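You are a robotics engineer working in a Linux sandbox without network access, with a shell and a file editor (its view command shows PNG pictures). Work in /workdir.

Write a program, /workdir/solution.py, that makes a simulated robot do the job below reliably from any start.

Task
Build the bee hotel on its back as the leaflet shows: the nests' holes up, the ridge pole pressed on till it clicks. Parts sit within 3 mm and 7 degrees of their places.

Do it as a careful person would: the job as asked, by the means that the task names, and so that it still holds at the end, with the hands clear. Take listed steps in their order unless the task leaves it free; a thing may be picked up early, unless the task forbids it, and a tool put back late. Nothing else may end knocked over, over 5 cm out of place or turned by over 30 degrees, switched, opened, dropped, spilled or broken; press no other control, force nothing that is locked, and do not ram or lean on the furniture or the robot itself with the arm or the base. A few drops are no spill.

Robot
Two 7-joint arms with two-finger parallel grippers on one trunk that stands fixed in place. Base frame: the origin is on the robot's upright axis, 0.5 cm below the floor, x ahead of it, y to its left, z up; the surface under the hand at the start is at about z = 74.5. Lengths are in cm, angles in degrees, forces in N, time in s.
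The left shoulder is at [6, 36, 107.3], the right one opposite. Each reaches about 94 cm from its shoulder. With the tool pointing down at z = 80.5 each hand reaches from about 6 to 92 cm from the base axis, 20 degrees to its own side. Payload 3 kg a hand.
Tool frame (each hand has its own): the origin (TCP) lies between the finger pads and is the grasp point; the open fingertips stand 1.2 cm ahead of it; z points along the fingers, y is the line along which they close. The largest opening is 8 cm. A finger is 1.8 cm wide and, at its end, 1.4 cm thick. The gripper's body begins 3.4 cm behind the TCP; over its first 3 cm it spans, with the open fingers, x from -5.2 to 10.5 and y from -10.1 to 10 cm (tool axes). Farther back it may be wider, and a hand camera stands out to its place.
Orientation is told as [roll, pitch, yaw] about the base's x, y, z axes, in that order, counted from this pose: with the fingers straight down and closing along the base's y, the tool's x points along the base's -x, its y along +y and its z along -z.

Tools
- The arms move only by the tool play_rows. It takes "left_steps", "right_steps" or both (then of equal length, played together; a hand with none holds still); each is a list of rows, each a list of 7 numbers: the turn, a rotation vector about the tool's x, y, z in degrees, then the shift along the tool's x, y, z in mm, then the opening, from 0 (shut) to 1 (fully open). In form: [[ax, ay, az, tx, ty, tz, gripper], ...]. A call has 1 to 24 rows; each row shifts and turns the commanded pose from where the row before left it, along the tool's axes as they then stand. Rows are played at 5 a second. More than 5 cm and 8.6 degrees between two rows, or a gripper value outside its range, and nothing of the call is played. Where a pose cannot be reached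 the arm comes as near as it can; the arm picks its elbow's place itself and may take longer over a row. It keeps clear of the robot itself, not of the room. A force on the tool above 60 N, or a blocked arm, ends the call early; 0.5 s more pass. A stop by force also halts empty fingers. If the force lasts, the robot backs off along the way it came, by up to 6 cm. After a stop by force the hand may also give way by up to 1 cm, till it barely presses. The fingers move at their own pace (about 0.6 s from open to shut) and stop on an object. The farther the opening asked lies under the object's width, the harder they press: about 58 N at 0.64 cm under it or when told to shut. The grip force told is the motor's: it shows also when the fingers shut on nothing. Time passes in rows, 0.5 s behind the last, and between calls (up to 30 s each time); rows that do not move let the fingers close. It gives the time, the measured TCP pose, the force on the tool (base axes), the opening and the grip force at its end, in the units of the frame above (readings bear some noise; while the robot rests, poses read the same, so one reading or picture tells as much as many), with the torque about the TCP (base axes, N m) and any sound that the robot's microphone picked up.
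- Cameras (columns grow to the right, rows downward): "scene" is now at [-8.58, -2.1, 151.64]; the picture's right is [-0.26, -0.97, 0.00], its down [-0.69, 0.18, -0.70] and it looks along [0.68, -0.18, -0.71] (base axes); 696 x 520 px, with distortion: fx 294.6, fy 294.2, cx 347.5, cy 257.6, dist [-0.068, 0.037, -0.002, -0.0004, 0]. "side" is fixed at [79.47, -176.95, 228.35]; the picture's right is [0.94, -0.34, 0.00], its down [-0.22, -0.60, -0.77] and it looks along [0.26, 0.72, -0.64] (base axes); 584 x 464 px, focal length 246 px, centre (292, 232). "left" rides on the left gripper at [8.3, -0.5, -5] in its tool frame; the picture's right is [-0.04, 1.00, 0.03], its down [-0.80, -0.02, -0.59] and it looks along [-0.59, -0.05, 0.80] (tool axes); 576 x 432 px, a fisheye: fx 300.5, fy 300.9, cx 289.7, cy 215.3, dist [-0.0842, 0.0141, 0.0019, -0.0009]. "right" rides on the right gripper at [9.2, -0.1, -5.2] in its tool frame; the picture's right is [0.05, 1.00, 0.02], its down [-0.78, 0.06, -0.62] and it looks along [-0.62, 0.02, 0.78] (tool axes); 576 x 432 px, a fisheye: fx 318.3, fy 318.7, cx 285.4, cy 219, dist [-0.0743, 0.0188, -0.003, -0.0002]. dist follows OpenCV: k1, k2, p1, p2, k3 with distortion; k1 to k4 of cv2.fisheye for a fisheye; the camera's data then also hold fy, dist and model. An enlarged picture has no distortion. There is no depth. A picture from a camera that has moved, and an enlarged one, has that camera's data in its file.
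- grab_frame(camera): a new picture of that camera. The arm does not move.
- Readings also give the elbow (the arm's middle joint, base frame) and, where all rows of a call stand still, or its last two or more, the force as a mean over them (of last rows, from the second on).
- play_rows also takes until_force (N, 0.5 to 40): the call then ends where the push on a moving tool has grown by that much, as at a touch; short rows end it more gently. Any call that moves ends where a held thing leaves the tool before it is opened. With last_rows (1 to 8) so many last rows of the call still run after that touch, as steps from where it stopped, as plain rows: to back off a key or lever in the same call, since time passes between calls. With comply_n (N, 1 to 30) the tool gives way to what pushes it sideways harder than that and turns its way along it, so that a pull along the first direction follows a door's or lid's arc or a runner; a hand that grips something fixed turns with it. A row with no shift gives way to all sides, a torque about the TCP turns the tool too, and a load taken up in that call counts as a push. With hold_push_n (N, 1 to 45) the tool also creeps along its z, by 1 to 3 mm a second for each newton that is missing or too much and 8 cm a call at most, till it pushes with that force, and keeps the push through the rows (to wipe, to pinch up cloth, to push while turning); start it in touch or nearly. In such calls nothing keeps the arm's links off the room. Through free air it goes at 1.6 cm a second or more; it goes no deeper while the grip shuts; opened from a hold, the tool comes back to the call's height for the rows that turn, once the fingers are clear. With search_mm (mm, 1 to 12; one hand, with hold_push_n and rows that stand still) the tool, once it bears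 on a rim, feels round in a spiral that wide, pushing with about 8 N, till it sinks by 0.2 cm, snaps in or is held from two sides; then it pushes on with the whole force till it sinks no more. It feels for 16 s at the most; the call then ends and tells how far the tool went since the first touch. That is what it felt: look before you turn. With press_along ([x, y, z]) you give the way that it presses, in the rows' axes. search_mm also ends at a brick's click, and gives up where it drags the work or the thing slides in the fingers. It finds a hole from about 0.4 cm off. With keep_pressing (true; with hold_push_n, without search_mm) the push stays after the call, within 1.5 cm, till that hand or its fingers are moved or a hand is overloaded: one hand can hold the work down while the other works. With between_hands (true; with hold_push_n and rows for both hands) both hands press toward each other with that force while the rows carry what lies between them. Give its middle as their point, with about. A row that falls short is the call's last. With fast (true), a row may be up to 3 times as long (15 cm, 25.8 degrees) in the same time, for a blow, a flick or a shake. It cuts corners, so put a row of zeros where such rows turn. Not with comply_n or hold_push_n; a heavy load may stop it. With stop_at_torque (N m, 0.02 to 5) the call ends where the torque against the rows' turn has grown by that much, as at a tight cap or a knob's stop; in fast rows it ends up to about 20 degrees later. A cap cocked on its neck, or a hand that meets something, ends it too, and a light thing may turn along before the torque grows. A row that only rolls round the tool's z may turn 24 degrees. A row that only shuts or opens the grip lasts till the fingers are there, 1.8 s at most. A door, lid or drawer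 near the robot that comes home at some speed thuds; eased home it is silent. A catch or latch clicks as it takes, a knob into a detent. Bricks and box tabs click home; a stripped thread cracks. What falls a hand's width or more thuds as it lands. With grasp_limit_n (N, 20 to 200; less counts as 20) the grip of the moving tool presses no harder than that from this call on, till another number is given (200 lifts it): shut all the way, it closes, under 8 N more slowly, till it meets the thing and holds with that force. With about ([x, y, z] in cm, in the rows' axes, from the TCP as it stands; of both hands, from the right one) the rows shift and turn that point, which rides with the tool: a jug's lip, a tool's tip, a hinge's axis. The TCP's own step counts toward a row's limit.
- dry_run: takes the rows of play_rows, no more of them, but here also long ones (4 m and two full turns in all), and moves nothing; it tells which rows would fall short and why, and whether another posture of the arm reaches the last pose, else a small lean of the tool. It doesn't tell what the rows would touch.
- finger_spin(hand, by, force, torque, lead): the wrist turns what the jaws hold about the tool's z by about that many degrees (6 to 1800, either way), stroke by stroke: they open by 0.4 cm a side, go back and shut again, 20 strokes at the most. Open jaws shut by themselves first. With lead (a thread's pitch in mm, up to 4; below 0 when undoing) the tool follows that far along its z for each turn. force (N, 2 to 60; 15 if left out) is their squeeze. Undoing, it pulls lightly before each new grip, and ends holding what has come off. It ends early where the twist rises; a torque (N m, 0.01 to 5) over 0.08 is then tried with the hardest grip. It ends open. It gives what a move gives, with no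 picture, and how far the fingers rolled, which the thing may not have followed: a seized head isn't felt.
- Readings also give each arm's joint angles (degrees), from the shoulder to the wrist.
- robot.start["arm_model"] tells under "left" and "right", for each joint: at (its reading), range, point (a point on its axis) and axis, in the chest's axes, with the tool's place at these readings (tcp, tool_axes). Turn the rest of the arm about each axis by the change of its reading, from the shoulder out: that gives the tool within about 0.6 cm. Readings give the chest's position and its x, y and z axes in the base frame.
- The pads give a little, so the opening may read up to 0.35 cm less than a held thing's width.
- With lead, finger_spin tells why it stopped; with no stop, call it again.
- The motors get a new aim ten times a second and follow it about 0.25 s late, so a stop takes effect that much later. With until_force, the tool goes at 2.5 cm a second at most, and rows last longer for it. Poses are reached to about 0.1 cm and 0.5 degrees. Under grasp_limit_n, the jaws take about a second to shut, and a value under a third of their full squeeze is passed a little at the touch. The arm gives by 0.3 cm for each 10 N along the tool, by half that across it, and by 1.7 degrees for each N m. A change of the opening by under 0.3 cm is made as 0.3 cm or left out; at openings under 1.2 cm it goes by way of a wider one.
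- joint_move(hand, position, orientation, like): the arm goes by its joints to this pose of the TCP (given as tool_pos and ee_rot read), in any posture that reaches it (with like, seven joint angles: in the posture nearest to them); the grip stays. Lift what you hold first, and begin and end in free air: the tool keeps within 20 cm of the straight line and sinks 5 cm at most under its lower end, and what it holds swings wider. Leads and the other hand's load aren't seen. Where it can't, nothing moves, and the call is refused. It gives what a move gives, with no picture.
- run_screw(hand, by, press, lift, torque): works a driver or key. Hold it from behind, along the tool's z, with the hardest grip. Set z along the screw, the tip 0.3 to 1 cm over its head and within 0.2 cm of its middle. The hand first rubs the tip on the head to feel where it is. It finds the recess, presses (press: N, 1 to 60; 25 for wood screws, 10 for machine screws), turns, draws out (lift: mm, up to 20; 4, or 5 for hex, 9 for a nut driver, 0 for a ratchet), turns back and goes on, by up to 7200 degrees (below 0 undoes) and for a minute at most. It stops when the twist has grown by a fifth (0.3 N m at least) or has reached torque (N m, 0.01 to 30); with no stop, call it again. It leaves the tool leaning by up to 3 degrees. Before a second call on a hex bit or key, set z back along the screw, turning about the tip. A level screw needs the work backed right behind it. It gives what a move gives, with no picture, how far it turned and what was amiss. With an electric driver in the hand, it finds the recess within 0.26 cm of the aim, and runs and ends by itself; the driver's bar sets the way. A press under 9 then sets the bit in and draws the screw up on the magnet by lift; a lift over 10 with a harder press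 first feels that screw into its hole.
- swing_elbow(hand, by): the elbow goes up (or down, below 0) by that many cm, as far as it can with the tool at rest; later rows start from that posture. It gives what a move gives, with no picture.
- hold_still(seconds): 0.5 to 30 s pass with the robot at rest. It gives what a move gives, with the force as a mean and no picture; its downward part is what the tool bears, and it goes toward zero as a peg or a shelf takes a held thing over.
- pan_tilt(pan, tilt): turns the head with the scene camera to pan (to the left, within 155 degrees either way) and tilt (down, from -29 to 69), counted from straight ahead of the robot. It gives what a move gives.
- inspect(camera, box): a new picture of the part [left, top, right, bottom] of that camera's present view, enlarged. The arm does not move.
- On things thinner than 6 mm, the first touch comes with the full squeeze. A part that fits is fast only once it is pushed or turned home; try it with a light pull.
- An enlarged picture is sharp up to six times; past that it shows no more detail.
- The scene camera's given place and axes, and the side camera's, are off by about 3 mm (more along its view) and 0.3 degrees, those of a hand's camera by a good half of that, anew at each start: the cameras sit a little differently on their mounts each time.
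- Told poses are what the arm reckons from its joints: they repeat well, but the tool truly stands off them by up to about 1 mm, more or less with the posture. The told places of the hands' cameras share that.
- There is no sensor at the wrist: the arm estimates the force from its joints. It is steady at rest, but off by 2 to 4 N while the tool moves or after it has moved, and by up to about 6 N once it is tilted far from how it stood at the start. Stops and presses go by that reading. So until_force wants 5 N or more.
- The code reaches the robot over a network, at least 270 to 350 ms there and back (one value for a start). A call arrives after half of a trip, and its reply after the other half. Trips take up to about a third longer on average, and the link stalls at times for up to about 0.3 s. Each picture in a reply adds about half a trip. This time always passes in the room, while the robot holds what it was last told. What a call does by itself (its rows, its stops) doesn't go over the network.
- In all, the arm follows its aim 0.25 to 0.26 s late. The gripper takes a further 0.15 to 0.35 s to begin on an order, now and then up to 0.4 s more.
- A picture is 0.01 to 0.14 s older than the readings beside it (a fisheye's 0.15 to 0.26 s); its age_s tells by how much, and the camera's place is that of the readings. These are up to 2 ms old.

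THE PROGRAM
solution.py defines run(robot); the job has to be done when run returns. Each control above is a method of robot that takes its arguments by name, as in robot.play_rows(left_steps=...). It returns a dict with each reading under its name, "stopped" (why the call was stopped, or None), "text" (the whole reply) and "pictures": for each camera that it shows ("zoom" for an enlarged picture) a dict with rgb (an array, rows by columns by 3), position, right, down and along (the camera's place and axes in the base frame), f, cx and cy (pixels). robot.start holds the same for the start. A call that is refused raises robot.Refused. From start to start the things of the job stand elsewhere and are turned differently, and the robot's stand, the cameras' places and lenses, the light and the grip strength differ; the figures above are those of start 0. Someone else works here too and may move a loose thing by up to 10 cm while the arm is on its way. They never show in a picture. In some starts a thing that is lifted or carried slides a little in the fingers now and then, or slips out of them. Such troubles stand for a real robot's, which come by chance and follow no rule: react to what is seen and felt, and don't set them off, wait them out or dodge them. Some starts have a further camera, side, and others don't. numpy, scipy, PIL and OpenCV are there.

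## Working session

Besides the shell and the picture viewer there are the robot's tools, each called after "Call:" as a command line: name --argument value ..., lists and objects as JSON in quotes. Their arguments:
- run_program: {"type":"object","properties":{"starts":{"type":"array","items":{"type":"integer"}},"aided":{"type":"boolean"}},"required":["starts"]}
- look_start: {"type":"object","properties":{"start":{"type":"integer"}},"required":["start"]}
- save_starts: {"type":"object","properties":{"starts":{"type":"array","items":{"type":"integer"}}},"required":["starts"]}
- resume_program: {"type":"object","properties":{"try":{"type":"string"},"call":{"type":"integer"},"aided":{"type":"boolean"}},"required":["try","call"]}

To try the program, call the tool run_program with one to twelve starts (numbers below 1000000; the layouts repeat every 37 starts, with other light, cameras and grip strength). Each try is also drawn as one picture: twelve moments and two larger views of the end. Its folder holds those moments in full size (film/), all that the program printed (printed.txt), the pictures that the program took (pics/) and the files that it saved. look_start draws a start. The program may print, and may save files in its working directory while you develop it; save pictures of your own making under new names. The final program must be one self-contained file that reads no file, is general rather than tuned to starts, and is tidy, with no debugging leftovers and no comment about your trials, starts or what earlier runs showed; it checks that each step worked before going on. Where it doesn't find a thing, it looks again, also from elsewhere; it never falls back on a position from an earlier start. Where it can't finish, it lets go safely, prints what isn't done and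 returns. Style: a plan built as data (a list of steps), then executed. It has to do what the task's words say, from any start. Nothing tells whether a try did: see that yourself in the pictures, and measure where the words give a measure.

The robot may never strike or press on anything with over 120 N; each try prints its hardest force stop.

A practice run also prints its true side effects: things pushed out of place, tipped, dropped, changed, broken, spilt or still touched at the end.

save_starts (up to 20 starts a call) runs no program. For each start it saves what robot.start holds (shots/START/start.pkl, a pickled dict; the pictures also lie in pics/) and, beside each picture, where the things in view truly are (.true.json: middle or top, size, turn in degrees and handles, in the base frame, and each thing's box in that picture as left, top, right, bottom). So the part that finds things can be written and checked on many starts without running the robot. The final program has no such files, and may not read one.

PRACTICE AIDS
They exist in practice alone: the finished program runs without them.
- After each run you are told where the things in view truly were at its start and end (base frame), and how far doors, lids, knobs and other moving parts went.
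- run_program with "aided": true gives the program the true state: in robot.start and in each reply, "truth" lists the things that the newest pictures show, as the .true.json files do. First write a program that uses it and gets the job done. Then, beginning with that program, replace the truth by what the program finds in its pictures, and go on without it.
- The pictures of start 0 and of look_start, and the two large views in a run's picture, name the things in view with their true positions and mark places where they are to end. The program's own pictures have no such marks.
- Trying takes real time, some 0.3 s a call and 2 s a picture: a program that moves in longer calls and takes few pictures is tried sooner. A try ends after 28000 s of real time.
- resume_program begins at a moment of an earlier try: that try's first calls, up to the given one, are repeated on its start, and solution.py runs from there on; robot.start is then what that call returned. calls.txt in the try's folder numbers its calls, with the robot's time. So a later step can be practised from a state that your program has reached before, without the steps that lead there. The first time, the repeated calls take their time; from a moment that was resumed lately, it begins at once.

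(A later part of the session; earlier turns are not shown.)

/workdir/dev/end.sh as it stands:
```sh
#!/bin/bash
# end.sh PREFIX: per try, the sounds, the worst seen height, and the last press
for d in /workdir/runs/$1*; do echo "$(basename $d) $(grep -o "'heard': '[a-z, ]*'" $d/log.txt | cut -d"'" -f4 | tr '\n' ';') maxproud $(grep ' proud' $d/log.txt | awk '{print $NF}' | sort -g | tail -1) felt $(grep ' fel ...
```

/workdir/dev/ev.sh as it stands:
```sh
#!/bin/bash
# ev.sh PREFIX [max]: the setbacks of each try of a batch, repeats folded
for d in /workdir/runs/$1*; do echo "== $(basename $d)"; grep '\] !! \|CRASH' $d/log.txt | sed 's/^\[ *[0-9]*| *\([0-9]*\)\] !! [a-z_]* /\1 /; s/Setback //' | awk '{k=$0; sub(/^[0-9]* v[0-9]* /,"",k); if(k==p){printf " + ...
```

Call:
run_program --starts '[259,260,261,264,265,266,269,270,273,288]'

```text
start 259: the program ran to its end; ended at 921 s after 384 calls; force stops 0; side effects: none; picture: runs/027_start259/film.png
truly, at the start (base frame, cm): bee hotel shell middle [64.6, -27.9, 77.4], turned 100.0 degrees; slotted divider middle [50.2, 2.4, 77.5], turned 69.0 degrees; slotted divider middle [54.0, 1.0, 77.5], turned 69.0 degrees; slotted divider middle [57.8, -0.5, 77.5], turned 69.0 degrees; slotted divider middle [61.5, -1.9, 77.5], turned 69.0 degrees; drilled log middle [44.5, -64.5, 77.7], turned -57.0 degrees; cane bundle middle [48.8, -13.3, 77.7], turned -7.0 degrees; drilled log middle [44.6, -28.7, 77.7], turned -12.0 degrees; cane bundle middle [73.8, -49.2, 77.7], turned -16.0 degrees; slotted nest block middle [46.7, -46.2, 77.7], turned -14.0 degrees; cane bundle middle [51.3, -36.5, 77.7], turned -16.0 degrees; drilled log middle [58.3, -43.3, 77.7], turned -16.0 degrees; cane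 bundle middle [55.5, -56.2, 77.7], turned 17.0 degrees; drilled log middle [64.0, -54.0, 77.7], turned -37.0 degrees; gable block middle [80.1, 11.7, 76.7], turned 29.0 degrees; roof board middle [60.9, 16.7, 79.1], turned -119.0 degrees
truly, at the end (base frame, cm): bee hotel shell middle [64.8, -28.0, 77.4], turned 99.0 degrees; slotted divider middle [70.6, -27.0, 78.1], turned 99.0 degrees; slotted divider middle [65.9, -27.8, 78.1], turned 99.0 degrees; slotted divider middle [68.7, -29.8, 78.1], turned 9.0 degrees; slotted divider middle [67.9, -25.0, 78.1], turned 9.0 degrees; drilled log middle [44.5, -64.5, 77.7], turned -57.0 degrees; cane bundle middle [68.9, -32.3, 79.1], turned 40.0 degrees; drilled log middle [44.5, -30.3, 76.5], turned -66.0 degrees; cane bundle middle [63.5, -28.3, 79.1], turned 39.0 degrees; slotted nest block middle [68.4, -27.4, 79.1], turned -81.0 degrees; cane bundle middle [67.4, -22.7, 79.1], turned 42.0 degrees; drilled log middle [73.8, -31.5, 79.1], turned -170.0 degrees; cane bundle middle [72.9, -26.8, 79.1], turned 100.0 degrees; drilled log middle [64.0, -54.0, 77.7], turned -37.0 degrees; gable block middle [80.1, 11.7, 76.7], turned 29.0 degrees; roof board middle [60.9, 16.7, 79.1], turned -119.0 degrees
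Stopped, as the left arm fell short. Not built in: drilled log, drilled log, drilled log, gable block, roof board, roof board, ridge pole.

start 260: the program ran to its end; ended at 1299 s after 597 calls; force stops 0; side effects: none; picture: runs/027_start260/film.png
truly, at the start (base frame, cm): bee hotel shell middle [74.9, -11.2, 77.1], turned -112.0 degrees; slotted divider middle [79.3, 9.2, 77.2], turned -91.0 degrees; slotted divider middle [71.4, 9.3, 77.2], turned 89.0 degrees; slotted divider middle [75.3, 9.2, 77.2], turned 89.0 degrees; slotted divider middle [67.4, 9.3, 77.2], turned -91.0 degrees; drilled log middle [78.0, -56.5, 77.4], turned 58.0 degrees; cane bundle middle [56.1, -3.3, 77.4], turned 41.0 degrees; drilled log middle [63.9, -40.1, 77.4], turned 165.0 degrees; cane bundle middle [76.1, -31.8, 77.4], turned -40.0 degrees; slotted nest block middle [86.1, -50.5, 77.4], turned 129.0 degrees; cane bundle middle [66.7, -30.7, 77.4], turned -143.0 degrees; drilled log middle [82.2, -38.3, 77.4], turned -90.0 degrees; cane bundle middle [61.4, -32.3, 77.4], turned -30.0 degrees; drilled log middle [57.4, -21.9, 77.4], turned -94.0 degrees; gable block middle [77.1, 22.2, 76.4], turned 179.0 degrees; roof board middle [77.3, 31.2, 78.7], turned 101.0 degrees
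truly, at the end (base frame, cm): bee hotel shell middle [63.2, -11.4, 77.1], turned -82.0 degrees; slotted divider middle [57.4, -12.2, 77.8], turned -82.0 degrees; slotted divider middle [62.1, -11.5, 77.8], turned 98.0 degrees; slotted divider middle [59.4, -9.5, 77.8], turned 8.0 degrees; slotted divider middle [60.1, -14.2, 77.8], turned -173.0 degrees; drilled log middle [63.7, -6.6, 78.8], turned 6.0 degrees; cane bundle middle [55.1, -12.5, 78.8], turned -85.0 degrees; drilled log middle [55.6, -17.3, 78.8], turned 100.0 degrees; cane bundle middle [59.1, -7.3, 78.8], turned -96.0 degrees; slotted nest block middle [59.8, -11.8, 78.8], turned 98.0 degrees; cane bundle middle [60.4, -16.5, 78.8], turned -137.0 degrees; drilled log middle [65.1, -15.9, 78.8], turned -54.0 degrees; cane bundle middle [64.4, -11.3, 78.8], turned -141.0 degrees; drilled log middle [54.4, -7.8, 78.8], turned -81.0 degrees; gable block middle [69.7, -10.5, 77.8], turned -82.0 degrees; roof board middle [70.7, -16.2, 79.3], turned -112.0 degrees
The bee hotel is built.

start 261: the program ran to its end; ended at 1491 s after 657 calls; force stops 0; side effects: none; picture: runs/027_start261/film.png
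truly, at the start (base frame, cm): bee hotel shell middle [69.4, -1.3, 76.2], turned 173.0 degrees; slotted divider middle [60.2, 20.7, 76.3], turned -92.0 degrees; slotted divider middle [64.1, 20.5, 76.3], turned -92.0 degrees; slotted divider middle [56.2, 20.8, 76.3], turned 88.0 degrees; slotted divider middle [68.1, 20.3, 76.3], turned 88.0 degrees; drilled log middle [78.6, -36.6, 76.5], turned 82.0 degrees; cane bundle middle [89.0, -19.6, 76.5], turned -178.0 degrees; drilled log middle [57.1, -26.4, 76.5], turned -152.0 degrees; cane bundle middle [58.9, -49.9, 76.5], turned 71.0 degrees; slotted nest block middle [52.4, -35.2, 76.5], turned 13.0 degrees; cane bundle middle [73.1, -16.2, 76.5], turned -175.0 degrees; drilled log middle [70.0, -23.8, 76.5], turned 162.0 degrees; cane bundle middle [50.0, -26.0, 76.5], turned 84.0 degrees; drilled log middle [51.3, -4.6, 76.5], turned 22.0 degrees; gable block middle [87.1, 30.8, 75.6], turned -64.0 degrees; roof board middle [59.0, 40.4, 77.9], turned 89.0 degrees
truly, at the end (base frame, cm): bee hotel shell middle [61.4, -1.5, 76.2], turned 173.0 degrees; slotted divider middle [62.1, 4.3, 76.9], turned -7.0 degrees; slotted divider middle [61.6, -0.4, 76.9], turned -7.0 degrees; slotted divider middle [64.2, 1.7, 76.9], turned 83.0 degrees; slotted divider middle [59.5, 2.3, 76.9], turned 83.0 degrees; drilled log middle [66.1, -3.3, 77.9], turned 174.0 degrees; cane bundle middle [66.6, 1.4, 77.9], turned -50.0 degrees; drilled log middle [56.6, -2.3, 77.9], turned 115.0 degrees; cane bundle middle [62.4, 6.6, 77.9], turned 25.0 degrees; slotted nest block middle [61.8, 2.0, 77.9], turned -7.0 degrees; cane bundle middle [57.2, 2.5, 77.9], turned -7.0 degrees; drilled log middle [57.7, 7.2, 77.9], turned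 -64.0 degrees; cane bundle middle [61.3, -2.6, 77.9], turned -20.0 degrees; drilled log middle [67.1, 6.1, 77.9], turned -95.0 degrees; gable block middle [60.6, -8.1, 76.9], turned 173.0 degrees; roof board middle [66.4, -8.9, 78.5], turned 24.0 degrees
The bee hotel is built.

start 264: the program ran to its end; ended at 1062 s after 474 calls; force stops 0; side effects: none; picture: runs/027_start264/film.png
truly, at the start (base frame, cm): bee hotel shell middle [67.9, 3.4, 76.9], turned -101.0 degrees; slotted divider middle [67.4, 22.7, 77.0], turned 93.0 degrees; slotted divider middle [59.6, 22.2, 77.0], turned 93.0 degrees; slotted divider middle [63.5, 22.5, 77.0], turned 93.0 degrees; slotted divider middle [55.6, 22.0, 77.0], turned 93.0 degrees; drilled log middle [60.8, -14.7, 77.2], turned 93.0 degrees; cane bundle middle [75.7, -13.3, 77.2], turned 9.0 degrees; drilled log middle [48.3, -16.6, 77.2], turned -70.0 degrees; cane bundle middle [85.7, -27.4, 77.2], turned 95.0 degrees; slotted nest block middle [59.0, -23.0, 77.2], turned 64.0 degrees; cane bundle middle [59.9, -39.8, 77.2], turned -70.0 degrees; drilled log middle [55.7, -33.0, 77.2], turned 94.0 degrees; cane bundle middle [58.4, -47.6, 77.2], turned -95.0 degrees; drilled log middle [88.5, -37.9, 77.2], turned 45.0 degrees; gable block middle [76.1, 40.2, 76.2], turned -8.0 degrees; roof board middle [52.7, 37.7, 78.5], turned 88.0 degrees
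truly, at the end (base frame, cm): bee hotel shell middle [61.8, 3.5, 76.9], turned -103.0 degrees; slotted divider middle [56.1, 4.8, 77.5], turned 77.0 degrees; slotted divider middle [60.7, 3.7, 77.5], turned 77.0 degrees; slotted divider middle [59.0, 6.6, 77.5], turned 167.0 degrees; slotted divider middle [57.9, 1.9, 77.5], turned 167.0 degrees; drilled log middle [54.9, 9.9, 78.5], turned 49.0 degrees; cane bundle middle [57.4, -0.4, 78.5], turned -90.0 degrees; drilled log middle [52.9, 0.7, 78.5], turned 169.0 degrees; cane bundle middle [62.9, 3.3, 78.5], turned -136.0 degrees; slotted nest block middle [58.5, 4.2, 78.5], turned -103.0 degrees; cane bundle middle [59.4, 8.8, 78.5], turned -147.0 degrees; drilled log middle [61.9, -1.4, 78.5], turned 106.0 degrees; cane bundle middle [53.9, 5.4, 78.5], turned 168.0 degrees; drilled log middle [64.1, 7.8, 78.5], turned 108.0 degrees; gable block middle [68.2, 2.1, 77.5], turned -102.0 degrees; roof board middle [69.6, 7.7, 79.1], turned 107.0 degrees
The bee hotel is built.

start 265: the program ran to its end; ended at 1124 s after 509 calls; force stops 0; side effects: none; picture: runs/027_start265/film.png
truly, at the start (base frame, cm): bee hotel shell middle [76.2, 7.3, 77.4], turned -98.0 degrees; slotted divider middle [69.7, 29.9, 77.5], turned -68.0 degrees; slotted divider middle [66.0, 28.4, 77.5], turned 112.0 degrees; slotted divider middle [62.2, 26.8, 77.5], turned 112.0 degrees; slotted divider middle [58.5, 25.3, 77.5], turned -68.0 degrees; drilled log middle [60.0, 1.3, 77.7], turned -69.0 degrees; cane bundle middle [80.7, -12.4, 77.7], turned 149.0 degrees; drilled log middle [65.6, -21.3, 77.7], turned -63.0 degrees; cane bundle middle [80.8, -21.9, 77.7], turned -96.0 degrees;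 slotted nest block middle [73.5, -30.6, 77.7], turned -107.0 degrees; cane bundle middle [70.4, -12.5, 77.7], turned 107.0 degrees; drilled log middle [90.2, -10.0, 77.7], turned -115.0 degrees; cane bundle middle [72.9, -39.3, 77.7], turned 41.0 degrees; drilled log middle [64.0, -8.8, 77.7], turned 68.0 degrees; gable block middle [81.4, 49.6, 76.7], turned 64.0 degrees; roof board middle [52.0, 47.8, 79.1], turned 94.0 degrees
truly, at the end (base frame, cm): bee hotel shell middle [66.2, 8.2, 77.4], turned -82.0 degrees; slotted divider middle [60.3, 7.4, 78.1], turned -82.0 degrees; slotted divider middle [65.1, 8.1, 78.1], turned 98.0 degrees; slotted divider middle [62.4, 10.1, 78.1], turned -172.0 degrees; slotted divider middle [63.1, 5.3, 78.1], turned 8.0 degrees; drilled log middle [57.4, 11.9, 79.1], turned -77.0 degrees; cane bundle middle [67.4, 8.4, 79.1], turned 177.0 degrees; drilled log middle [68.2, 3.6, 79.1], turned -50.0 degrees; cane bundle middle [62.1, 12.4, 79.1], turned -157.0 degrees; slotted nest block middle [62.8, 7.7, 79.1], turned -82.0 degrees; cane bundle middle [63.4, 3.0, 79.1], turned 23.0 degrees; drilled log middle [66.8, 13.1, 79.1], turned -174.0 degrees; cane bundle middle [58.1, 6.9, 79.1], turned -70.0 degrees; drilled log middle [58.7, 2.2, 79.1], turned -23.0 degrees; gable block middle [72.8, 9.2, 78.1], turned -82.0 degrees; roof board middle [72.2, 15.0, 79.7], turned 129.0 degrees
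The bee hotel is built.

start 266: the program ran to its end; ended at 1181 s after 520 calls; force stops 0; side effects: none; picture: runs/027_start266/film.png
truly, at the start (base frame, cm): bee hotel shell middle [68.1, -12.1, 76.1], turned -92.0 degrees; slotted divider middle [65.1, 27.6, 76.2], turned -172.0 degrees; slotted divider middle [64.5, 31.6, 76.2], turned 8.0 degrees; slotted divider middle [63.9, 35.5, 76.2], turned -172.0 degrees; slotted divider middle [65.6, 23.7, 76.2], turned 8.0 degrees; drilled log middle [60.7, -42.9, 76.4], turned -36.0 degrees; cane bundle middle [82.9, -43.5, 76.4], turned -123.0 degrees; drilled log middle [58.5, -31.0, 76.4], turned -44.0 degrees; cane bundle middle [70.1, -31.9, 76.4], turned 72.0 degrees; slotted nest block middle [55.5, -36.0, 76.4], turned -10.0 degrees; cane bundle middle [67.0, -52.8, 76.4], turned 69.0 degrees; drilled log middle [82.7, -29.1, 76.4], turned -153.0 degrees; cane bundle middle [71.4, -37.9, 76.4], turned -98.0 degrees; drilled log middle [55.4, -54.6, 76.4], turned -113.0 degrees; gable block middle [79.7, 11.7, 75.4], turned 74.0 degrees; roof board middle [65.5, 9.3, 77.8], turned -162.0 degrees
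truly, at the end (base frame, cm): bee hotel shell middle [63.4, -9.2, 76.1], turned -47.0 degrees; slotted divider middle [62.6, -10.0, 76.8], turned 133.0 degrees; slotted divider middle [59.1, -13.2, 76.8], turned -47.0 degrees; slotted divider middle [59.2, -9.8, 76.8], turned 43.0 degrees; slotted divider middle [62.5, -13.3, 76.8], turned -137.0 degrees; drilled log middle [67.5, -12.0, 77.8], turned -106.0 degrees; cane bundle middle [57.6, -8.1, 77.8], turned -121.0 degrees; drilled log middle [54.1, -11.4, 77.8], turned -107.0 degrees; cane bundle middle [64.0, -15.0, 77.8], turned 54.0 degrees; slotted nest block middle [60.9, -11.6, 77.8], turned -47.0 degrees; cane bundle middle [57.4, -14.9, 77.8], turned 12.0 degrees; drilled log middle [60.7, -18.3, 77.8], turned -136.0 degrees; cane bundle middle [64.3, -8.4, 77.8], turned -170.0 degrees; drilled log middle [61.1, -5.0, 77.8], turned -136.0 degrees; gable block middle [68.2, -4.7, 76.8], turned -47.0 degrees; roof board middle [72.3, -8.8, 78.3], turned -77.0 degrees
The bee hotel is built.

start 269: the program ran to its end; ended at 1174 s after 511 calls; force stops 0; side effects: none; picture: runs/027_start269/film.png
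truly, at the start (base frame, cm): bee hotel shell middle [71.7, -14.0, 77.4], turned -8.0 degrees; slotted divider middle [74.7, 11.5, 77.5], turned 85.0 degrees; slotted divider middle [70.7, 11.9, 77.5], turned 85.0 degrees; slotted divider middle [66.6, 12.2, 77.5], turned 85.0 degrees; slotted divider middle [62.6, 12.6, 77.5], turned 85.0 degrees; drilled log middle [66.1, -32.1, 77.7], turned 166.0 degrees; cane bundle middle [83.7, -42.4, 77.7], turned -135.0 degrees; drilled log middle [51.1, -37.0, 77.7], turned -133.0 degrees; cane bundle middle [42.8, -39.2, 77.7], turned 170.0 degrees; slotted nest block middle [48.9, -8.6, 77.7], turned 174.0 degrees; cane bundle middle [57.5, -47.5, 77.7], turned 84.0 degrees; drilled log middle [47.8, -17.1, 77.7], turned -141.0 degrees; cane bundle middle [67.7, -56.0, 77.7], turned 134.0 degrees; drilled log middle [52.1, -30.0, 77.7], turned -33.0 degrees; gable block middle [90.8, 17.6, 76.7], turned 47.0 degrees; roof board middle [64.9, 28.7, 79.1], turned 104.0 degrees
truly, at the end (base frame, cm): bee hotel shell middle [62.2, -8.3, 77.4], turned -9.0 degrees; slotted divider middle [61.3, -14.2, 78.1], turned 171.0 degrees; slotted divider middle [62.0, -9.5, 78.1], turned 171.0 degrees; slotted divider middle [59.2, -11.5, 78.1], turned 81.0 degrees; slotted divider middle [64.1, -12.2, 78.1], turned 81.0 degrees; drilled log middle [67.1, -7.8, 79.1], turned 108.0 degrees; cane bundle middle [56.8, -11.0, 79.1], turned -142.0 degrees; drilled log middle [57.7, -6.3, 79.1], turned -132.0 degrees; cane bundle middle [66.5, -12.6, 79.1], turned 116.0 degrees; slotted nest block middle [61.6, -11.8, 79.1], turned 171.0 degrees; cane bundle middle [62.5, -7.2, 79.1], turned 50.0 degrees; drilled log middle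 [56.0, -15.9, 79.1], turned -155.0 degrees; cane bundle middle [61.0, -16.6, 79.1], turned 112.0 degrees; drilled log middle [65.8, -17.3, 79.1], turned -35.0 degrees; gable block middle [63.2, -1.6, 78.1], turned -9.0 degrees; roof board middle [69.1, -2.4, 79.7], turned 141.0 degrees
The bee hotel is built.

start 270: the program ran to its end; ended at 1318 s after 566 calls; force stops 0; side effects: none; picture: runs/027_start270/film.png
truly, at the start (base frame, cm): bee hotel shell middle [74.9, -15.2, 76.3], turned -75.0 degrees; slotted divider middle [67.1, 12.0, 76.4], turned 78.0 degrees; slotted divider middle [78.6, 9.5, 76.4], turned 78.0 degrees; slotted divider middle [74.8, 10.3, 76.4], turned 78.0 degrees; slotted divider middle [70.9, 11.1, 76.4], turned 78.0 degrees; drilled log middle [63.3, -36.0, 76.6], turned 95.0 degrees; cane bundle middle [82.3, -42.4, 76.6], turned -21.0 degrees; drilled log middle [87.5, -31.3, 76.6], turned 163.0 degrees; cane bundle middle [74.2, -33.8, 76.6], turned 90.0 degrees; slotted nest block middle [69.5, -51.0, 76.6], turned -82.0 degrees; cane bundle middle [57.6, -13.8, 76.6], turned 87.0 degrees; drilled log middle [56.3, -28.7, 76.6], turned 123.0 degrees; cane bundle middle [56.0, -50.9, 76.6], turned -21.0 degrees; drilled log middle [92.2, -49.4, 76.6], turned -31.0 degrees; gable block middle [89.8, 10.6, 75.6], turned -122.0 degrees; roof board middle [67.4, 30.1, 77.9], turned 69.0 degrees
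truly, at the end (base frame, cm): bee hotel shell middle [62.7, -8.7, 76.3], turned -16.0 degrees; slotted divider middle [62.4, -9.8, 76.9], turned -16.0 degrees; slotted divider middle [61.1, -14.3, 76.9], turned 164.0 degrees; slotted divider middle [59.5, -11.4, 76.9], turned 74.0 degrees; slotted divider middle [64.0, -12.7, 76.9], turned -106.0 degrees; drilled log middle [65.0, -17.9, 77.9], turned 104.0 degrees; cane bundle middle [57.2, -10.9, 77.9], turned -76.0 degrees; drilled log middle [67.6, -8.8, 77.9], turned 42.0 degrees; cane bundle middle [63.1, -7.7, 77.9], turned 41.0 degrees; slotted nest block middle [61.7, -12.0, 77.9], turned 164.0 degrees; cane bundle middle [66.3, -13.4, 77.9], turned 44.0 degrees; drilled log middle [56.1, -15.3, 77.9], turned 113.0 degrees; cane bundle middle [60.4, -16.6, 77.9], turned -76.0 degrees; drilled log middle [58.6, -6.2, 77.9], turned -73.0 degrees; gable block middle [64.4, -2.4, 77.0], turned -16.0 degrees; roof board middle [59.0, -0.7, 78.5], turned 15.0 degrees
The bee hotel is built.

start 273: the program ran to its end; ended at 1053 s after 482 calls; force stops 0; side effects: none; picture: runs/027_start273/film.png
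truly, at the start (base frame, cm): bee hotel shell middle [68.6, 1.5, 77.5], turned -158.0 degrees; slotted divider middle [49.4, 16.4, 77.6], turned 112.0 degrees; slotted divider middle [53.0, 17.9, 77.6], turned 112.0 degrees; slotted divider middle [56.6, 19.4, 77.6], turned 112.0 degrees; slotted divider middle [60.2, 20.8, 77.6], turned 112.0 degrees; drilled log middle [59.9, -31.3, 77.8], turned 39.0 degrees; cane bundle middle [46.7, 4.5, 77.8], turned 119.0 degrees; drilled log middle [63.5, -24.2, 77.8], turned 160.0 degrees; cane bundle middle [92.9, -35.9, 77.8], turned -72.0 degrees; slotted nest block middle [86.0, -19.4, 77.8], turned -43.0 degrees; cane bundle middle [74.3, -46.3, 77.8], turned -108.0 degrees; drilled log middle [65.8, -39.5, 77.8], turned -71.0 degrees; cane bundle middle [51.2, -4.1, 77.8], turned 158.0 degrees; drilled log middle [76.2, -18.2, 77.8], turned -33.0 degrees; gable block middle [68.7, 36.5, 76.8], turned -55.0 degrees; roof board middle [49.0, 35.1, 79.1], turned 48.0 degrees
truly, at the end (base frame, cm): bee hotel shell middle [62.2, -2.2, 77.5], turned 156.0 degrees; slotted divider middle [64.5, 3.0, 78.1], turned 156.0 degrees; slotted divider middle [62.7, -1.2, 78.1], turned 156.0 degrees; slotted divider middle [61.5, 1.9, 78.1], turned 66.0 degrees; slotted divider middle [65.8, 0.0, 78.1], turned 66.0 degrees; drilled log middle [57.4, -1.5, 79.1], turned -52.0 degrees; cane bundle middle [59.4, 2.7, 79.1], turned -84.0 degrees; drilled log middle [61.4, 7.0, 79.1], turned -84.0 degrees; cane bundle middle [67.8, -1.0, 79.1], turned 65.0 degrees; slotted nest block middle [63.6, 0.9, 79.1], turned -23.0 degrees; cane bundle middle [65.6, 5.0, 79.1], turned 171.0 degrees; drilled log middle [66.1, -5.3, 79.1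], turned 37.0 degrees; cane bundle middle [61.7, -3.2, 79.1], turned 21.0 degrees; drilled log middle [69.7, 3.2, 79.1], turned -142.0 degrees; gable block middle [59.6, -8.1, 78.1], turned 156.0 degrees; roof board middle [64.6, -10.6, 79.7], turned 6.0 degrees
The bee hotel is built.

start 288: the program ran to its end; ended at 904 s after 421 calls; force stops 0; side effects: none; picture: runs/027_start288/film.png
truly, at the start (base frame, cm): bee hotel shell middle [73.3, 16.2, 76.8], turned -66.0 degrees; slotted divider middle [53.6, 34.7, 76.9], turned 97.0 degrees; slotted divider middle [57.6, 35.2, 76.9], turned 97.0 degrees; slotted divider middle [61.6, 35.7, 76.9], turned 97.0 degrees; slotted divider middle [65.5, 36.2, 76.9], turned 97.0 degrees; drilled log middle [69.3, 0.6, 77.1], turned -115.0 degrees; cane bundle middle [53.4, 16.6, 77.1], turned -67.0 degrees; drilled log middle [54.8, -0.5, 77.1], turned 21.0 degrees; cane bundle middle [57.1, 9.1, 77.1], turned 154.0 degrees; slotted nest block middle [90.3, -8.2, 77.1], turned 99.0 degrees; cane bundle middle [74.9, -22.9, 77.1], turned -90.0 degrees; drilled log middle [63.2, -4.2, 77.1], turned 129.0 degrees; cane bundle middle [65.0, -12.5, 77.1], turned 107.0 degrees; drilled log middle [86.6, -3.2, 77.1], turned -17.0 degrees; gable block middle [74.6, 40.3, 76.1], turned 162.0 degrees; roof board middle [45.4, 55.7, 78.4], turned 97.0 degrees
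truly, at the end (base frame, cm): bee hotel shell middle [63.6, 4.3, 76.8], turned -20.0 degrees; slotted divider middle [61.5, -1.3, 77.5], turned 159.0 degrees; slotted divider middle [63.2, 3.2, 77.5], turned 159.0 degrees; slotted divider middle [64.6, 0.1, 77.5], turned 70.0 degrees; slotted divider middle [60.1, 1.8, 77.5], turned 70.0 degrees; drilled log middle [74.0, -9.8, 77.1], turned -116.0 degrees; cane bundle middle [53.4, 16.6, 77.1], turned -67.0 degrees; drilled log middle [77.9, -1.8, 77.1], turned 25.0 degrees; cane bundle middle [71.9, -16.0, 77.1], turned 160.0 degrees; slotted nest block middle [90.3, -8.2, 77.1], turned 99.0 degrees; cane bundle middle [74.9, -22.9, 77.1], turned -90.0 degrees; drilled log middle [60.0, 24.1, 77.1], turned 138.0 degrees; cane bundle middle [65.0, -12.5, 77.1], turned 107.0 degrees; drilled log middle [86.6, -3.2, 77.1], turned -17.0 degrees; gable block middle [74.6, 40.3, 76.1], turned 162.0 degrees; roof board middle [45.4, 55.7, 78.4], turned 97.0 degrees
Stopped, as no nest block is to be had. Not built in: nest block, cane bundle, cane bundle, cane bundle, cane bundle, drilled log, drilled log, drilled log, drilled log, gable block, roof board, roof board, ridge pole.
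```

```bash
cd /workdir && ls && dev/ev.sh 027; dev/end.sh 027; wc -l src/*
```

```text
__pycache__
dev
pics
runs
shots
solution.py
src
start0
== 027_start259
600 v79 Lost the drilled log slipped out of the fingers
685 v90 the left arm fell short +v91 +v92 +v93 +v94 +v95 +v96
== 027_start260
476 v66 Lost the nest block is not where it should be
1118 v135 the roof board stuck on its way down
== 027_start261
684 v90 Lost the drilled log slipped out of the fingers +v113
1157 v139 Lost the roof board slipped out of the fingers
== 027_start264

== 027_start265
678 v88 Lost the drilled log is not where it should be
== 027_start266
463 v65 Lost the nest block slipped out of the fingers
1117 v139 the ridge pole did not find its way in
== 027_start269

== 027_start270
145 v24 Lost the cane bundle is not where it should be
1101 v133 the roof board did not find its way in +v137
== 027_start273

== 027_start288
553 v69 Lost no nest block is to be had +v79 +v89 +v99 +v109 +v119 +v129 +v139
027_start259  maxproud 0.08 felt   real 1202
027_start260 snap; maxproud 0.05 felt 0.03  {'hold_push_n': 45} ( F [-2.8 -3.7 44.7]  real 1840
027_start261 snap; maxproud 0.11 felt 0.08  {'hold_push_n': 20} ( F [-2.1  0.3 18.7]  real 1933
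027_start264 snap; maxproud 0.04 felt -0.00  {'hold_push_n': 35} ( F [-5.7 -7.2 34.2]  real 1528
027_start265 snap; maxproud 0.16 felt -0.24  {'hold_push_n': 35} ( F [-3.6 -1.7 35.7]  real 1612
027_start266 snap; maxproud 0.02 felt 0.03  {'until_force': 8.0} ( F [1.8 1.3 1.1]  real 1703
027_start269 snap; maxproud 0.18 felt -0.11 0.09  {'hold_push_n': 20} ( F [-5.2  4.6 20.3]  real 1683
027_start270 snap; maxproud 0.05 felt -0.01  {'hold_push_n': 20} ( F [-5.8  1.  20. ]  real 1811
027_start273 snap; maxproud 0.04 felt 0.14  {'hold_push_n': 20} ( F [-3.1 -5.6 20.7]  real 1576
027_start288  maxproud 0.05 felt   real 1337
   102 src/a_geometry.py
   381 src/b_models.py
   284 src/c_vision.py
   212 src/d_arm.py
   218 src/e_bench.py
    65 src/f_routes.py
   323 src/g_planner.py
   212 src/h_scout.py
   313 src/i_builder.py
  2110 total
```

```bash
cd /workdir && cat src/g_planner.py
```

```text
# ---------------------------------------------------------------------------- the plan

# A part's seat is in the shell's frame.  It meets its guide at the height "entry", and till then
# it comes down "aside" further out, clear of its neighbours.  It may be turned by "period".
# Where it is "snug", a finger has to nudge a nest aside, and the jaws open as little as they can.
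Step = namedtuple("Step", "kind seat period entry aside snug clicks", defaults=[RIM, 0.0, False, False])
ANY_WAY = 15

PLAN = [
    *(Step("white divider", flat_pose(0, side * PITCH / 2, FLOOR), 180) for side in (1, -1)),
    *(Step("green divider", flat_pose(side * PITCH / 2, 0, FLOOR, 90), 180) for side in (1, -1)),
    Step("nest block", flat_pose(0, 0, FLOOR), 180),
    *(Step("cane bundle", flat_pose(x, y, FLOOR), ANY_WAY) for x, y in ring(PITCH, 4)),
    *(Step("drilled log", flat_pose(x, y, FLOOR), ANY_WAY) for x, y in rectangle(PITCH, PITCH)),
    Step("gable block", flat_pose(0, GABLE_PEG[1] - GABLE_BORE, FLOOR), 360, PEG_TOP, 0.5, snug=True),
    *(Step("roof board", roof_seat(side), 180, PEG_TOP, 0.3) for side in (1, -1)),
    Step("ridge pole", flat_pose(0, RIDGE_PEG, FLOOR), ANY_WAY, PEG_TOP, 0.5, clicks=True),
]

# A hold is the part's pose in the tool frame.
Grip = namedtuple("Grip", "cost arm hold clamp")
# One carry of a part: to its "seat", where it is let go so far "short" of the floor, to the other
# "hand", which takes it "next", or to a better place on the "table"; or else a "shove" along the table.
Hop = namedtuple("Hop", "cost grip to goal short next", defaults=[0.0, None])

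RELEASE_GAP, SNUG_GAP = 0.6, 0.35
PITCHES = (0, 12, -12, 18, -18, 24, -24, 33, -33, 41, -41)
MIDDLE = np.array([54.0, 0.0])    # where both hands work at ease
MEETING_HEIGHT = 23.0


def cheapest(options):
    return min((option for option in options if option and np.isfinite(option.cost)), key=lambda option: option.cost, default=None)


@functools.lru_cache(maxsize=64)
def holds(shape, resting, scale):
    """The ways to hold a part that rests in the given one of its ways: (cost, hold, clamp)."""
    rest, found = shape.rests[resting], []
    for clamp, flip, pitch in itertools.product(rest.clamps, (-90, 90), PITCHES):
        tips = np.multiply(clamp.tips, scale)
        lowest = FINGERTIP * np.cos(np.radians(pitch)) + 0.9 * abs(np.sin(np.radians(pitch)))
        height = max(tips[2] + FINGERTIP - 0.012 * abs(pitch), lowest + 0.15)
        hold = inverse(tool_pose((*tips[:2], height), clamp.yaw + flip, clamp.askew) @ turn(Y * pitch)) @ scaled(rest.pose, scale)
        if box_gap(apply(hold, shape.skin * scale), hand_boxes(0.0)[6:], 0.2) > 0.15:
            found.append((abs(pitch) / 15 + 2 * max(0, -hold[0, 2]) * (resting == 0) + clamp.cost, hold, clamp))
    return found


def swung(part, grip):
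    """The pose that a part takes as the jaws shut on it."""
    frame = pose((part.at @ inverse(grip.hold))[:3, 3], (part.at @ inverse(part.rest.pose))[:3, :3])
    return nudge(np.r_[0, 0, 0, grip.clamp.askew], frame) @ part.at


class Planner:
    """Works out how to get one part from where it is toward its seat."""

    def __init__(self, bench, arms, part, keep_free=np.zeros((0, 3))):
        self.bench, self.arms, self.part = bench, arms, part
        self.cloud, self.known = np.vstack([bench.cloud(but=part), keep_free]), {}
        self.ground = cKDTree(self.cloud[:, :2])

    def room(self, at):
        """How far the part would stand from its nearest neighbour."""
        skin = self.part.copy(at).skin
        return self.ground.query(skin[::1 + len(skin) // 150, :2], distance_upper_bound=3)[0].min()

    def strain(self, arm, tool, opening):
        """How awkward a pose of the hand is; infinite if it is out of reach or there is no room."""
        key = arm.side, (tool.round(2) + 0.0).tobytes(), opening
            self.known[key] = np.inf
            if arm.reaches(tool) and (points_down(tool) or tool[2, 3] > self.bench.table + 18):
                fingers, body = clearance(arm, tool, opening, self.cloud)
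                body = min(body, apply(tool, BODY_CORNERS)[:, 2].min() - self.bench.table)
                if fingers > 0.03 and body > 0.3:
                    self.known[key] = (max(0, arm.stretch(tool) - EASY_STRETCH) + max(0, abs(arm.roll(tool)) - 90) / 60
                                       + 6 * max(0, 0.45 - fingers) + max(0, 1.5 - body) + arm.bad_luck(tool))

    def strain_at(self, grip, at, clear_by):
        return self.strain(grip.arm, at @ inverse(grip.hold), min(FULL_OPENING, grip.clamp.width * self.part.scale + clear_by))

    def grips(self, at, arms=None, costs=(0, SHOVE)):
        """The grips by which the part can be taken from this pose, of the clamps within these costs."""
        part = self.part.copy(at)
        grips = [Grip(cost, arm, hold, clamp) for cost, hold, clamp in holds(part.shape, part.resting, part.scale)
                 if costs[0] <= clamp.cost < costs[1] for arm in arms or self.arms]
        grips = [grip._replace(cost=grip.cost + self.strain_at(grip, at, grip.clamp.slack)) for grip in grips]
        grips = [grip for grip in grips if np.isfinite(grip.cost)
                 and (not grip.clamp.askew.any() or self.room(swung(part, grip)) > 0.4)]
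        return sorted(grips, key=lambda grip: grip.cost)

    def to_seat(self, grips, step):
        best = None
        grips = [grip for grip in grips if grip.clamp.cost < ROUGH and grip.hold[2, 2] < -0.7]
        for short, yaw in itertools.product(0.35 * np.arange(5, -1, -1), range(0, 360, step.period)):
            seat = step.seat @ turn(Z * yaw)
            at = self.bench.in_shell(shifted(seat, Z * short))
            for grip in grips:
                if not best or grip.cost + 1.5 * short < best.cost:
                    cost = grip.cost + 1.5 * short + self.strain_at(grip, at, -SNUG_GAP if step.snug else RELEASE_GAP)
                    best = cheapest([best, Hop(cost, grip, "seat", seat, short)])
        return best

    def to_hand(self, grips, step):
        """A lying part is turned upright in the air, where the other hand takes it from above."""
        hops = []
        for grip in grips:
            way = inverse(grip.hold)[:3, 2]
            at = flat_pose(*MIDDLE, self.bench.table + MEETING_HEIGHT, -90 * grip.arm.sign - heading(way))
            if (grip.clamp.cost < ROUGH and -0.45 < way[2] < 0.25 and len(hops) < 2
                    and np.isfinite(self.strain_at(grip, at, PICK_GAP))):
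                giver = apply(at @ inverse(grip.hold), hand_points(grip.clamp.width + PICK_GAP, spacing=0.6))
                takes = []
                for take in self.grips(at, [arm for arm in self.arms if arm is not grip.arm], costs=(0, ROUGH))[:36]:
                    room = min(clearance(take.arm, at @ inverse(take.hold), take.clamp.width + PICK_GAP, giver))
                    takes += [take._replace(cost=take.cost + 2 * max(0, 2 - room))] * bool(room > 0.4)
                onward = self.to_seat(takes, step)
                take = onward.grip if onward else cheapest(takes)
                if take:
                    hops.append(Hop(grip.cost + (onward.cost if onward else take.cost + 14), grip, "hand", at, next=take))
        return cheapest(hops)

    def free_spots(self, count=18):
        radius = np.linalg.norm((self.part.skin - self.part.middle)[:, :2], axis=1).max()
        spots = grid(WORK_AREA, 2.0, [0])[:, :2]
        room, inset = self.ground.query(spots)[0], self.bench.inset(spots)
        costs = np.linalg.norm((spots - MIDDLE) * (1.3, 1), axis=1) - 4 * np.minimum(room - radius, 5) - 2 * np.minimum(inset, 8)
        costs[(room < 4) | (inset < min(radius, 3))] = np.inf
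        while np.isfinite(costs.min()) and count:
            yield spots[costs.argmin()]
            costs[np.linalg.norm(spots - spots[costs.argmin()], axis=1) < 6] = np.inf
            count -= 1

    def to_table(self, grips, onward=cheapest):
        """A free place from which the hop that onward(grips) gives is possible."""
        best, tried = None, 0
        for x, y in self.free_spots() if grips else ():
            hops = []
            for yaw in range(0, 360, 20):
                at = flat_pose(x, y, self.bench.table, yaw) @ scaled(self.part.rest.pose, self.part.scale)
                extra = 5 + angle_between(at, self.part.at) / 200
                if self.room(at) > 1.5:
                    hops.append(cheapest(Hop(grip.cost + self.strain_at(grip, at, PICK_GAP) + extra, grip, "table", at)
                                         for grip in grips[:8]))
            hops = sorted(filter(None, hops), key=lambda hop: hop.cost)[::3][:4]
            sequels = [onward(self.grips(hop.goal, costs=(0, ROUGH))) for hop in hops]
            best = cheapest([best, *(hop._replace(cost=hop.cost + then.cost) for hop, then in zip(hops, sequels) if then)])
            tried += bool(hops)
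            if tried == 6 or best and best.cost < grips[0].cost + 10 + 2 * tried:
                break
        return best

    def shove(self):
        """A push along its length that takes a lying part to where it can be gripped."""
        part, hops = self.part, []
        length, width = np.ptp(part.rest.outline[:, 0], axis=0) * part.scale
        for end in (-1, 1):
            way = -end * (part.at @ inverse(part.rest.pose))[:3, 0]
            grips = [grip for grip in self.grips(part.at, costs=(SHOVE, np.inf)) if grip.clamp.tips[0] * end > 0]
            for far in np.arange(1.5, 18, 1.5) if grips else ():
                goal, middle = shifted(part.at, way * far), (part.middle + way * far)[:2]
                if self.ground.query(middle + way[:2] * length / 2)[0] < width / 2 - 0.4 or self.bench.inset(middle) < -1:
                    break
                hops += [Hop(grip.cost + self.strain_at(grip, shifted(goal, 2 * way), 0) + far / 4 + then.cost, grip, "shove", goal)
                         for then in self.grips(goal)[:1] for grip in grips[:8]]
        return cheapest(hops)

    def aside(self, held=None):
        return self.to_table([held] if held else self.grips(self.part.at))

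    def next_hop(self, step, held=None):
        grips = [held] if held else self.grips(self.part.at)
        onward = functools.partial(self.to_seat if self.part.stands else self.to_hand, step=step)
        hop = onward(grips) if self.part.known_way_up else None
        if hop and (held or hop.cost < 8):
            return hop
        return cheapest([hop, self.to_table(grips, onward)]) or (None if held else self.shove())


def next_move(bench, arms, step):
    """The part to carry next for a step, and its hop: one of the step's kind, or else a neighbour that is in its way."""
    parts = bench.loose(step.kind)
    for part in parts:
        hop = Planner(bench, arms, part).next_hop(step)
        if hop:
            return part, hop
    for part in parts:
        if not Planner(bench, arms, part).grips(part.at):
            others = [other for other in bench.parts if other.seat is None and other.kind != step.kind]
            others = sorted(others, key=lambda other: np.linalg.norm(other.middle - part.middle))[:3]
            for some in [*([other] for other in others), others[:2], others]:
                if some and Planner(bench.without(some), arms, part).grips(part.at):
                    hop = Planner(bench, arms, some[0], some[0].skin).aside()
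                    if hop:
                        return some[0], hop
    return None, None


def rehearse(bench, arms, steps):
    """What these steps would cost on an imagined bench; the nests are taken to be easy."""
    cost = 0.0
    for step in steps:
        part = None
        for _ in range(0 if step.kind in NESTS else 5):
            part, hop = next_move(bench, arms, step)
            if hop and hop.to == "hand":
                cost += hop.grip.cost + 1
                part.at = hop.goal
                hop = Planner(bench, arms, part).next_hop(step, hop.next)
            if not hop or hop.to == "seat":
                cost += hop.cost if hop else 100
                break
            cost += hop.grip.cost + 1
            part.at = hop.goal
        for part in [part] if part and part.kind == step.kind else bench.loose(step.kind)[:1]:
            part.seat, part.at = step.seat, bench.in_shell(step.seat)
    return cost


# Sliding the shell by a wall along some poses, once the parts in the way are off the swept area.
Drag = namedtuple("Drag", "cost grip way in_the_way swept")


def floor_plan(shell):
    return ConvexHull(shell.shape.corners[:, :2] * shell.scale)


def stays(thing):
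    return thing.kind in ("rack", "leaflet", *RACKED)


def shell_moves(bench, arms, steps):
    """Shifts and turns of the shell, each with a rough cost of building it there, best first."""
    shell, outline = bench.shell, floor_plan(bench.shell)
    moves = box(np.arange(-26, 7, 2), np.arange(-20, 25, 2), np.arange(-120, 121, 15))
    costs = 3 * moves.any(axis=1) + 0.1 * np.hypot(*moves[:, :2].T) + 0.02 * np.abs(moves[:, 2])
    middles = (shell.at[:2, 3] + moves[:, :2]) @ (1, 1j)
    spins = np.exp(1j * np.radians(heading(shell.at[:3, 0]) + moves[:, 2]))

    def seen_from_shell(points):
        return (np.atleast_2d(points)[:, :2] @ (1, 1j) - middles[:, None]) / spins[:, None]

    def distances(point, others):
        return np.abs(seen_from_shell(others) - shell.scale * complex(*point[:2])).min(axis=1)

    corners = middles[:, None] + spins[:, None] * (outline.points[outline.vertices] @ (1, 1j))
    costs[bench.inset(np.dstack([corners.real, corners.imag])).min(axis=1) < -4] = np.inf
    for thing in filter(stays, bench.things()):
        corners = seen_from_shell(thing.place(thing.shape.corners))
        room = np.max([corners.real * x + corners.imag * y + offset for x, y, offset in outline.equations], axis=0).min(axis=1)
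        costs[(room < 0.3) & moves.any(axis=1)] = np.inf
    for step in steps:
        fetches = [max((np.linalg.norm((part.middle - arm.shoulder)[:2]) for part in bench.loose(step.kind)), default=0)
                   for arm in arms]
        costs += np.min([np.interp(distances(step.seat[:3, 3], arm.shoulder), (75, 79, 80, 120), (0, 2.5, 8, 60))
                         + (fetch > max(min(fetches), 78)) * (3 if step.kind in RACKED else 0.6)
                         for arm, fetch in zip(arms, fetches)], axis=0)
        if bench.leaflet:
            costs += np.maximum(0, 11 - distances(step.seat[:3, 3], bench.leaflet.skin[bench.leaflet.shape.skin[:, 2] < 0.1][::3]))
    for pole in bench.loose("ridge pole"):
        level = pole.at @ inverse(scaled(pole.rest.pose, pole.scale))
        hand = apply(level, box([0], np.linspace(-9, 9, 7), [0]))
        costs += np.maximum(0, 4 - np.min([distances(point, hand) for point in ring(11, 16, (0, 2))], axis=0))
    return [(costs[index], moves[index]) for index in np.argsort(costs)]


def drag_by(bench, move, grips):
    """How the shell can be shifted and turned by so much, if it can."""
    shell = bench.shell
    count = int(max(np.hypot(*move[:2]) / 2, abs(move[2]) / 7.5)) + 2
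    way = [shifted(shell.at, (*some[:2], 0)) @ turn(Z * some[2]) for some in np.linspace(0, move, count)[1:]]
    sides = floor_plan(shell).equations

    def room(thing, poses):
        points = thing.skin[::max(1, len(thing.shape.skin) // 150)]
        return min((apply(inverse(at), points)[:, :2] @ sides[:, :2].T + sides[:, 2]).max(axis=1).min() for at in poses)

    around = [thing for thing in bench.things(but=shell) if thing.seat is None]
    met = [thing for thing in around if room(thing, way) < min(1.2, room(thing, [shell.at]) - 0.3)]
    if any(map(stays, met)):
        return None
    others = np.vstack([thing.skin for thing in around if thing not in met])
    for grip in grips:
        tools = [at @ inverse(grip.hold) for at in way]
        if all(map(grip.arm.reaches, tools)) and all(min(clearance(grip.arm, tool, 3, others)) > 0.5 for tool in tools):
            floor = shell.shape.skin[shell.shape.skin[:, 2] < 0.1][::5] * shell.scale
            return Drag(grip.cost / 2 + 2 * len(met), grip, way, met, np.vstack([apply(at, floor) for at in way]))
    return None


def rehearse_drag(bench, arms, drag, steps):
    imagined = bench.imagined()
    for part in drag.in_the_way:
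        twin = imagined.parts[bench.parts.index(part)]
        hop = Planner(imagined, arms, twin, drag.swept).aside()
        if not hop:
            return np.inf
        twin.at = hop.goal
    imagined.shift_shell(drag.way[-1])
    return rehearse(imagined, arms, steps)


def plan_drag(bench, arms, steps):
    """Where the shell had best be slid so that the seats and the parts are in reach; None if it may stay."""
    grips = Planner(bench, arms, bench.shell).grips(bench.shell.at)[:30]
    moves = shell_moves(bench, arms, steps)
    least = next(cost for cost, move in moves if not move.any()) + rehearse(bench.imagined(), arms, steps) / 2
    best, tried = None, []
    for cost, move in moves[:1500]:
        if cost + 3 > least or len(tried) == (5 if least < 50 else 12):
            break
        drag = all(np.linalg.norm((move - other) / (1, 1, 5)) > 5 for other in tried) and drag_by(bench, move, grips)
        if drag and cost + drag.cost + 3 < least:
            tried.append(move)
            total = cost + drag.cost + rehearse_drag(bench, arms, drag, steps) / 2
            if total < least:
                best, least = drag, total
    return best
```

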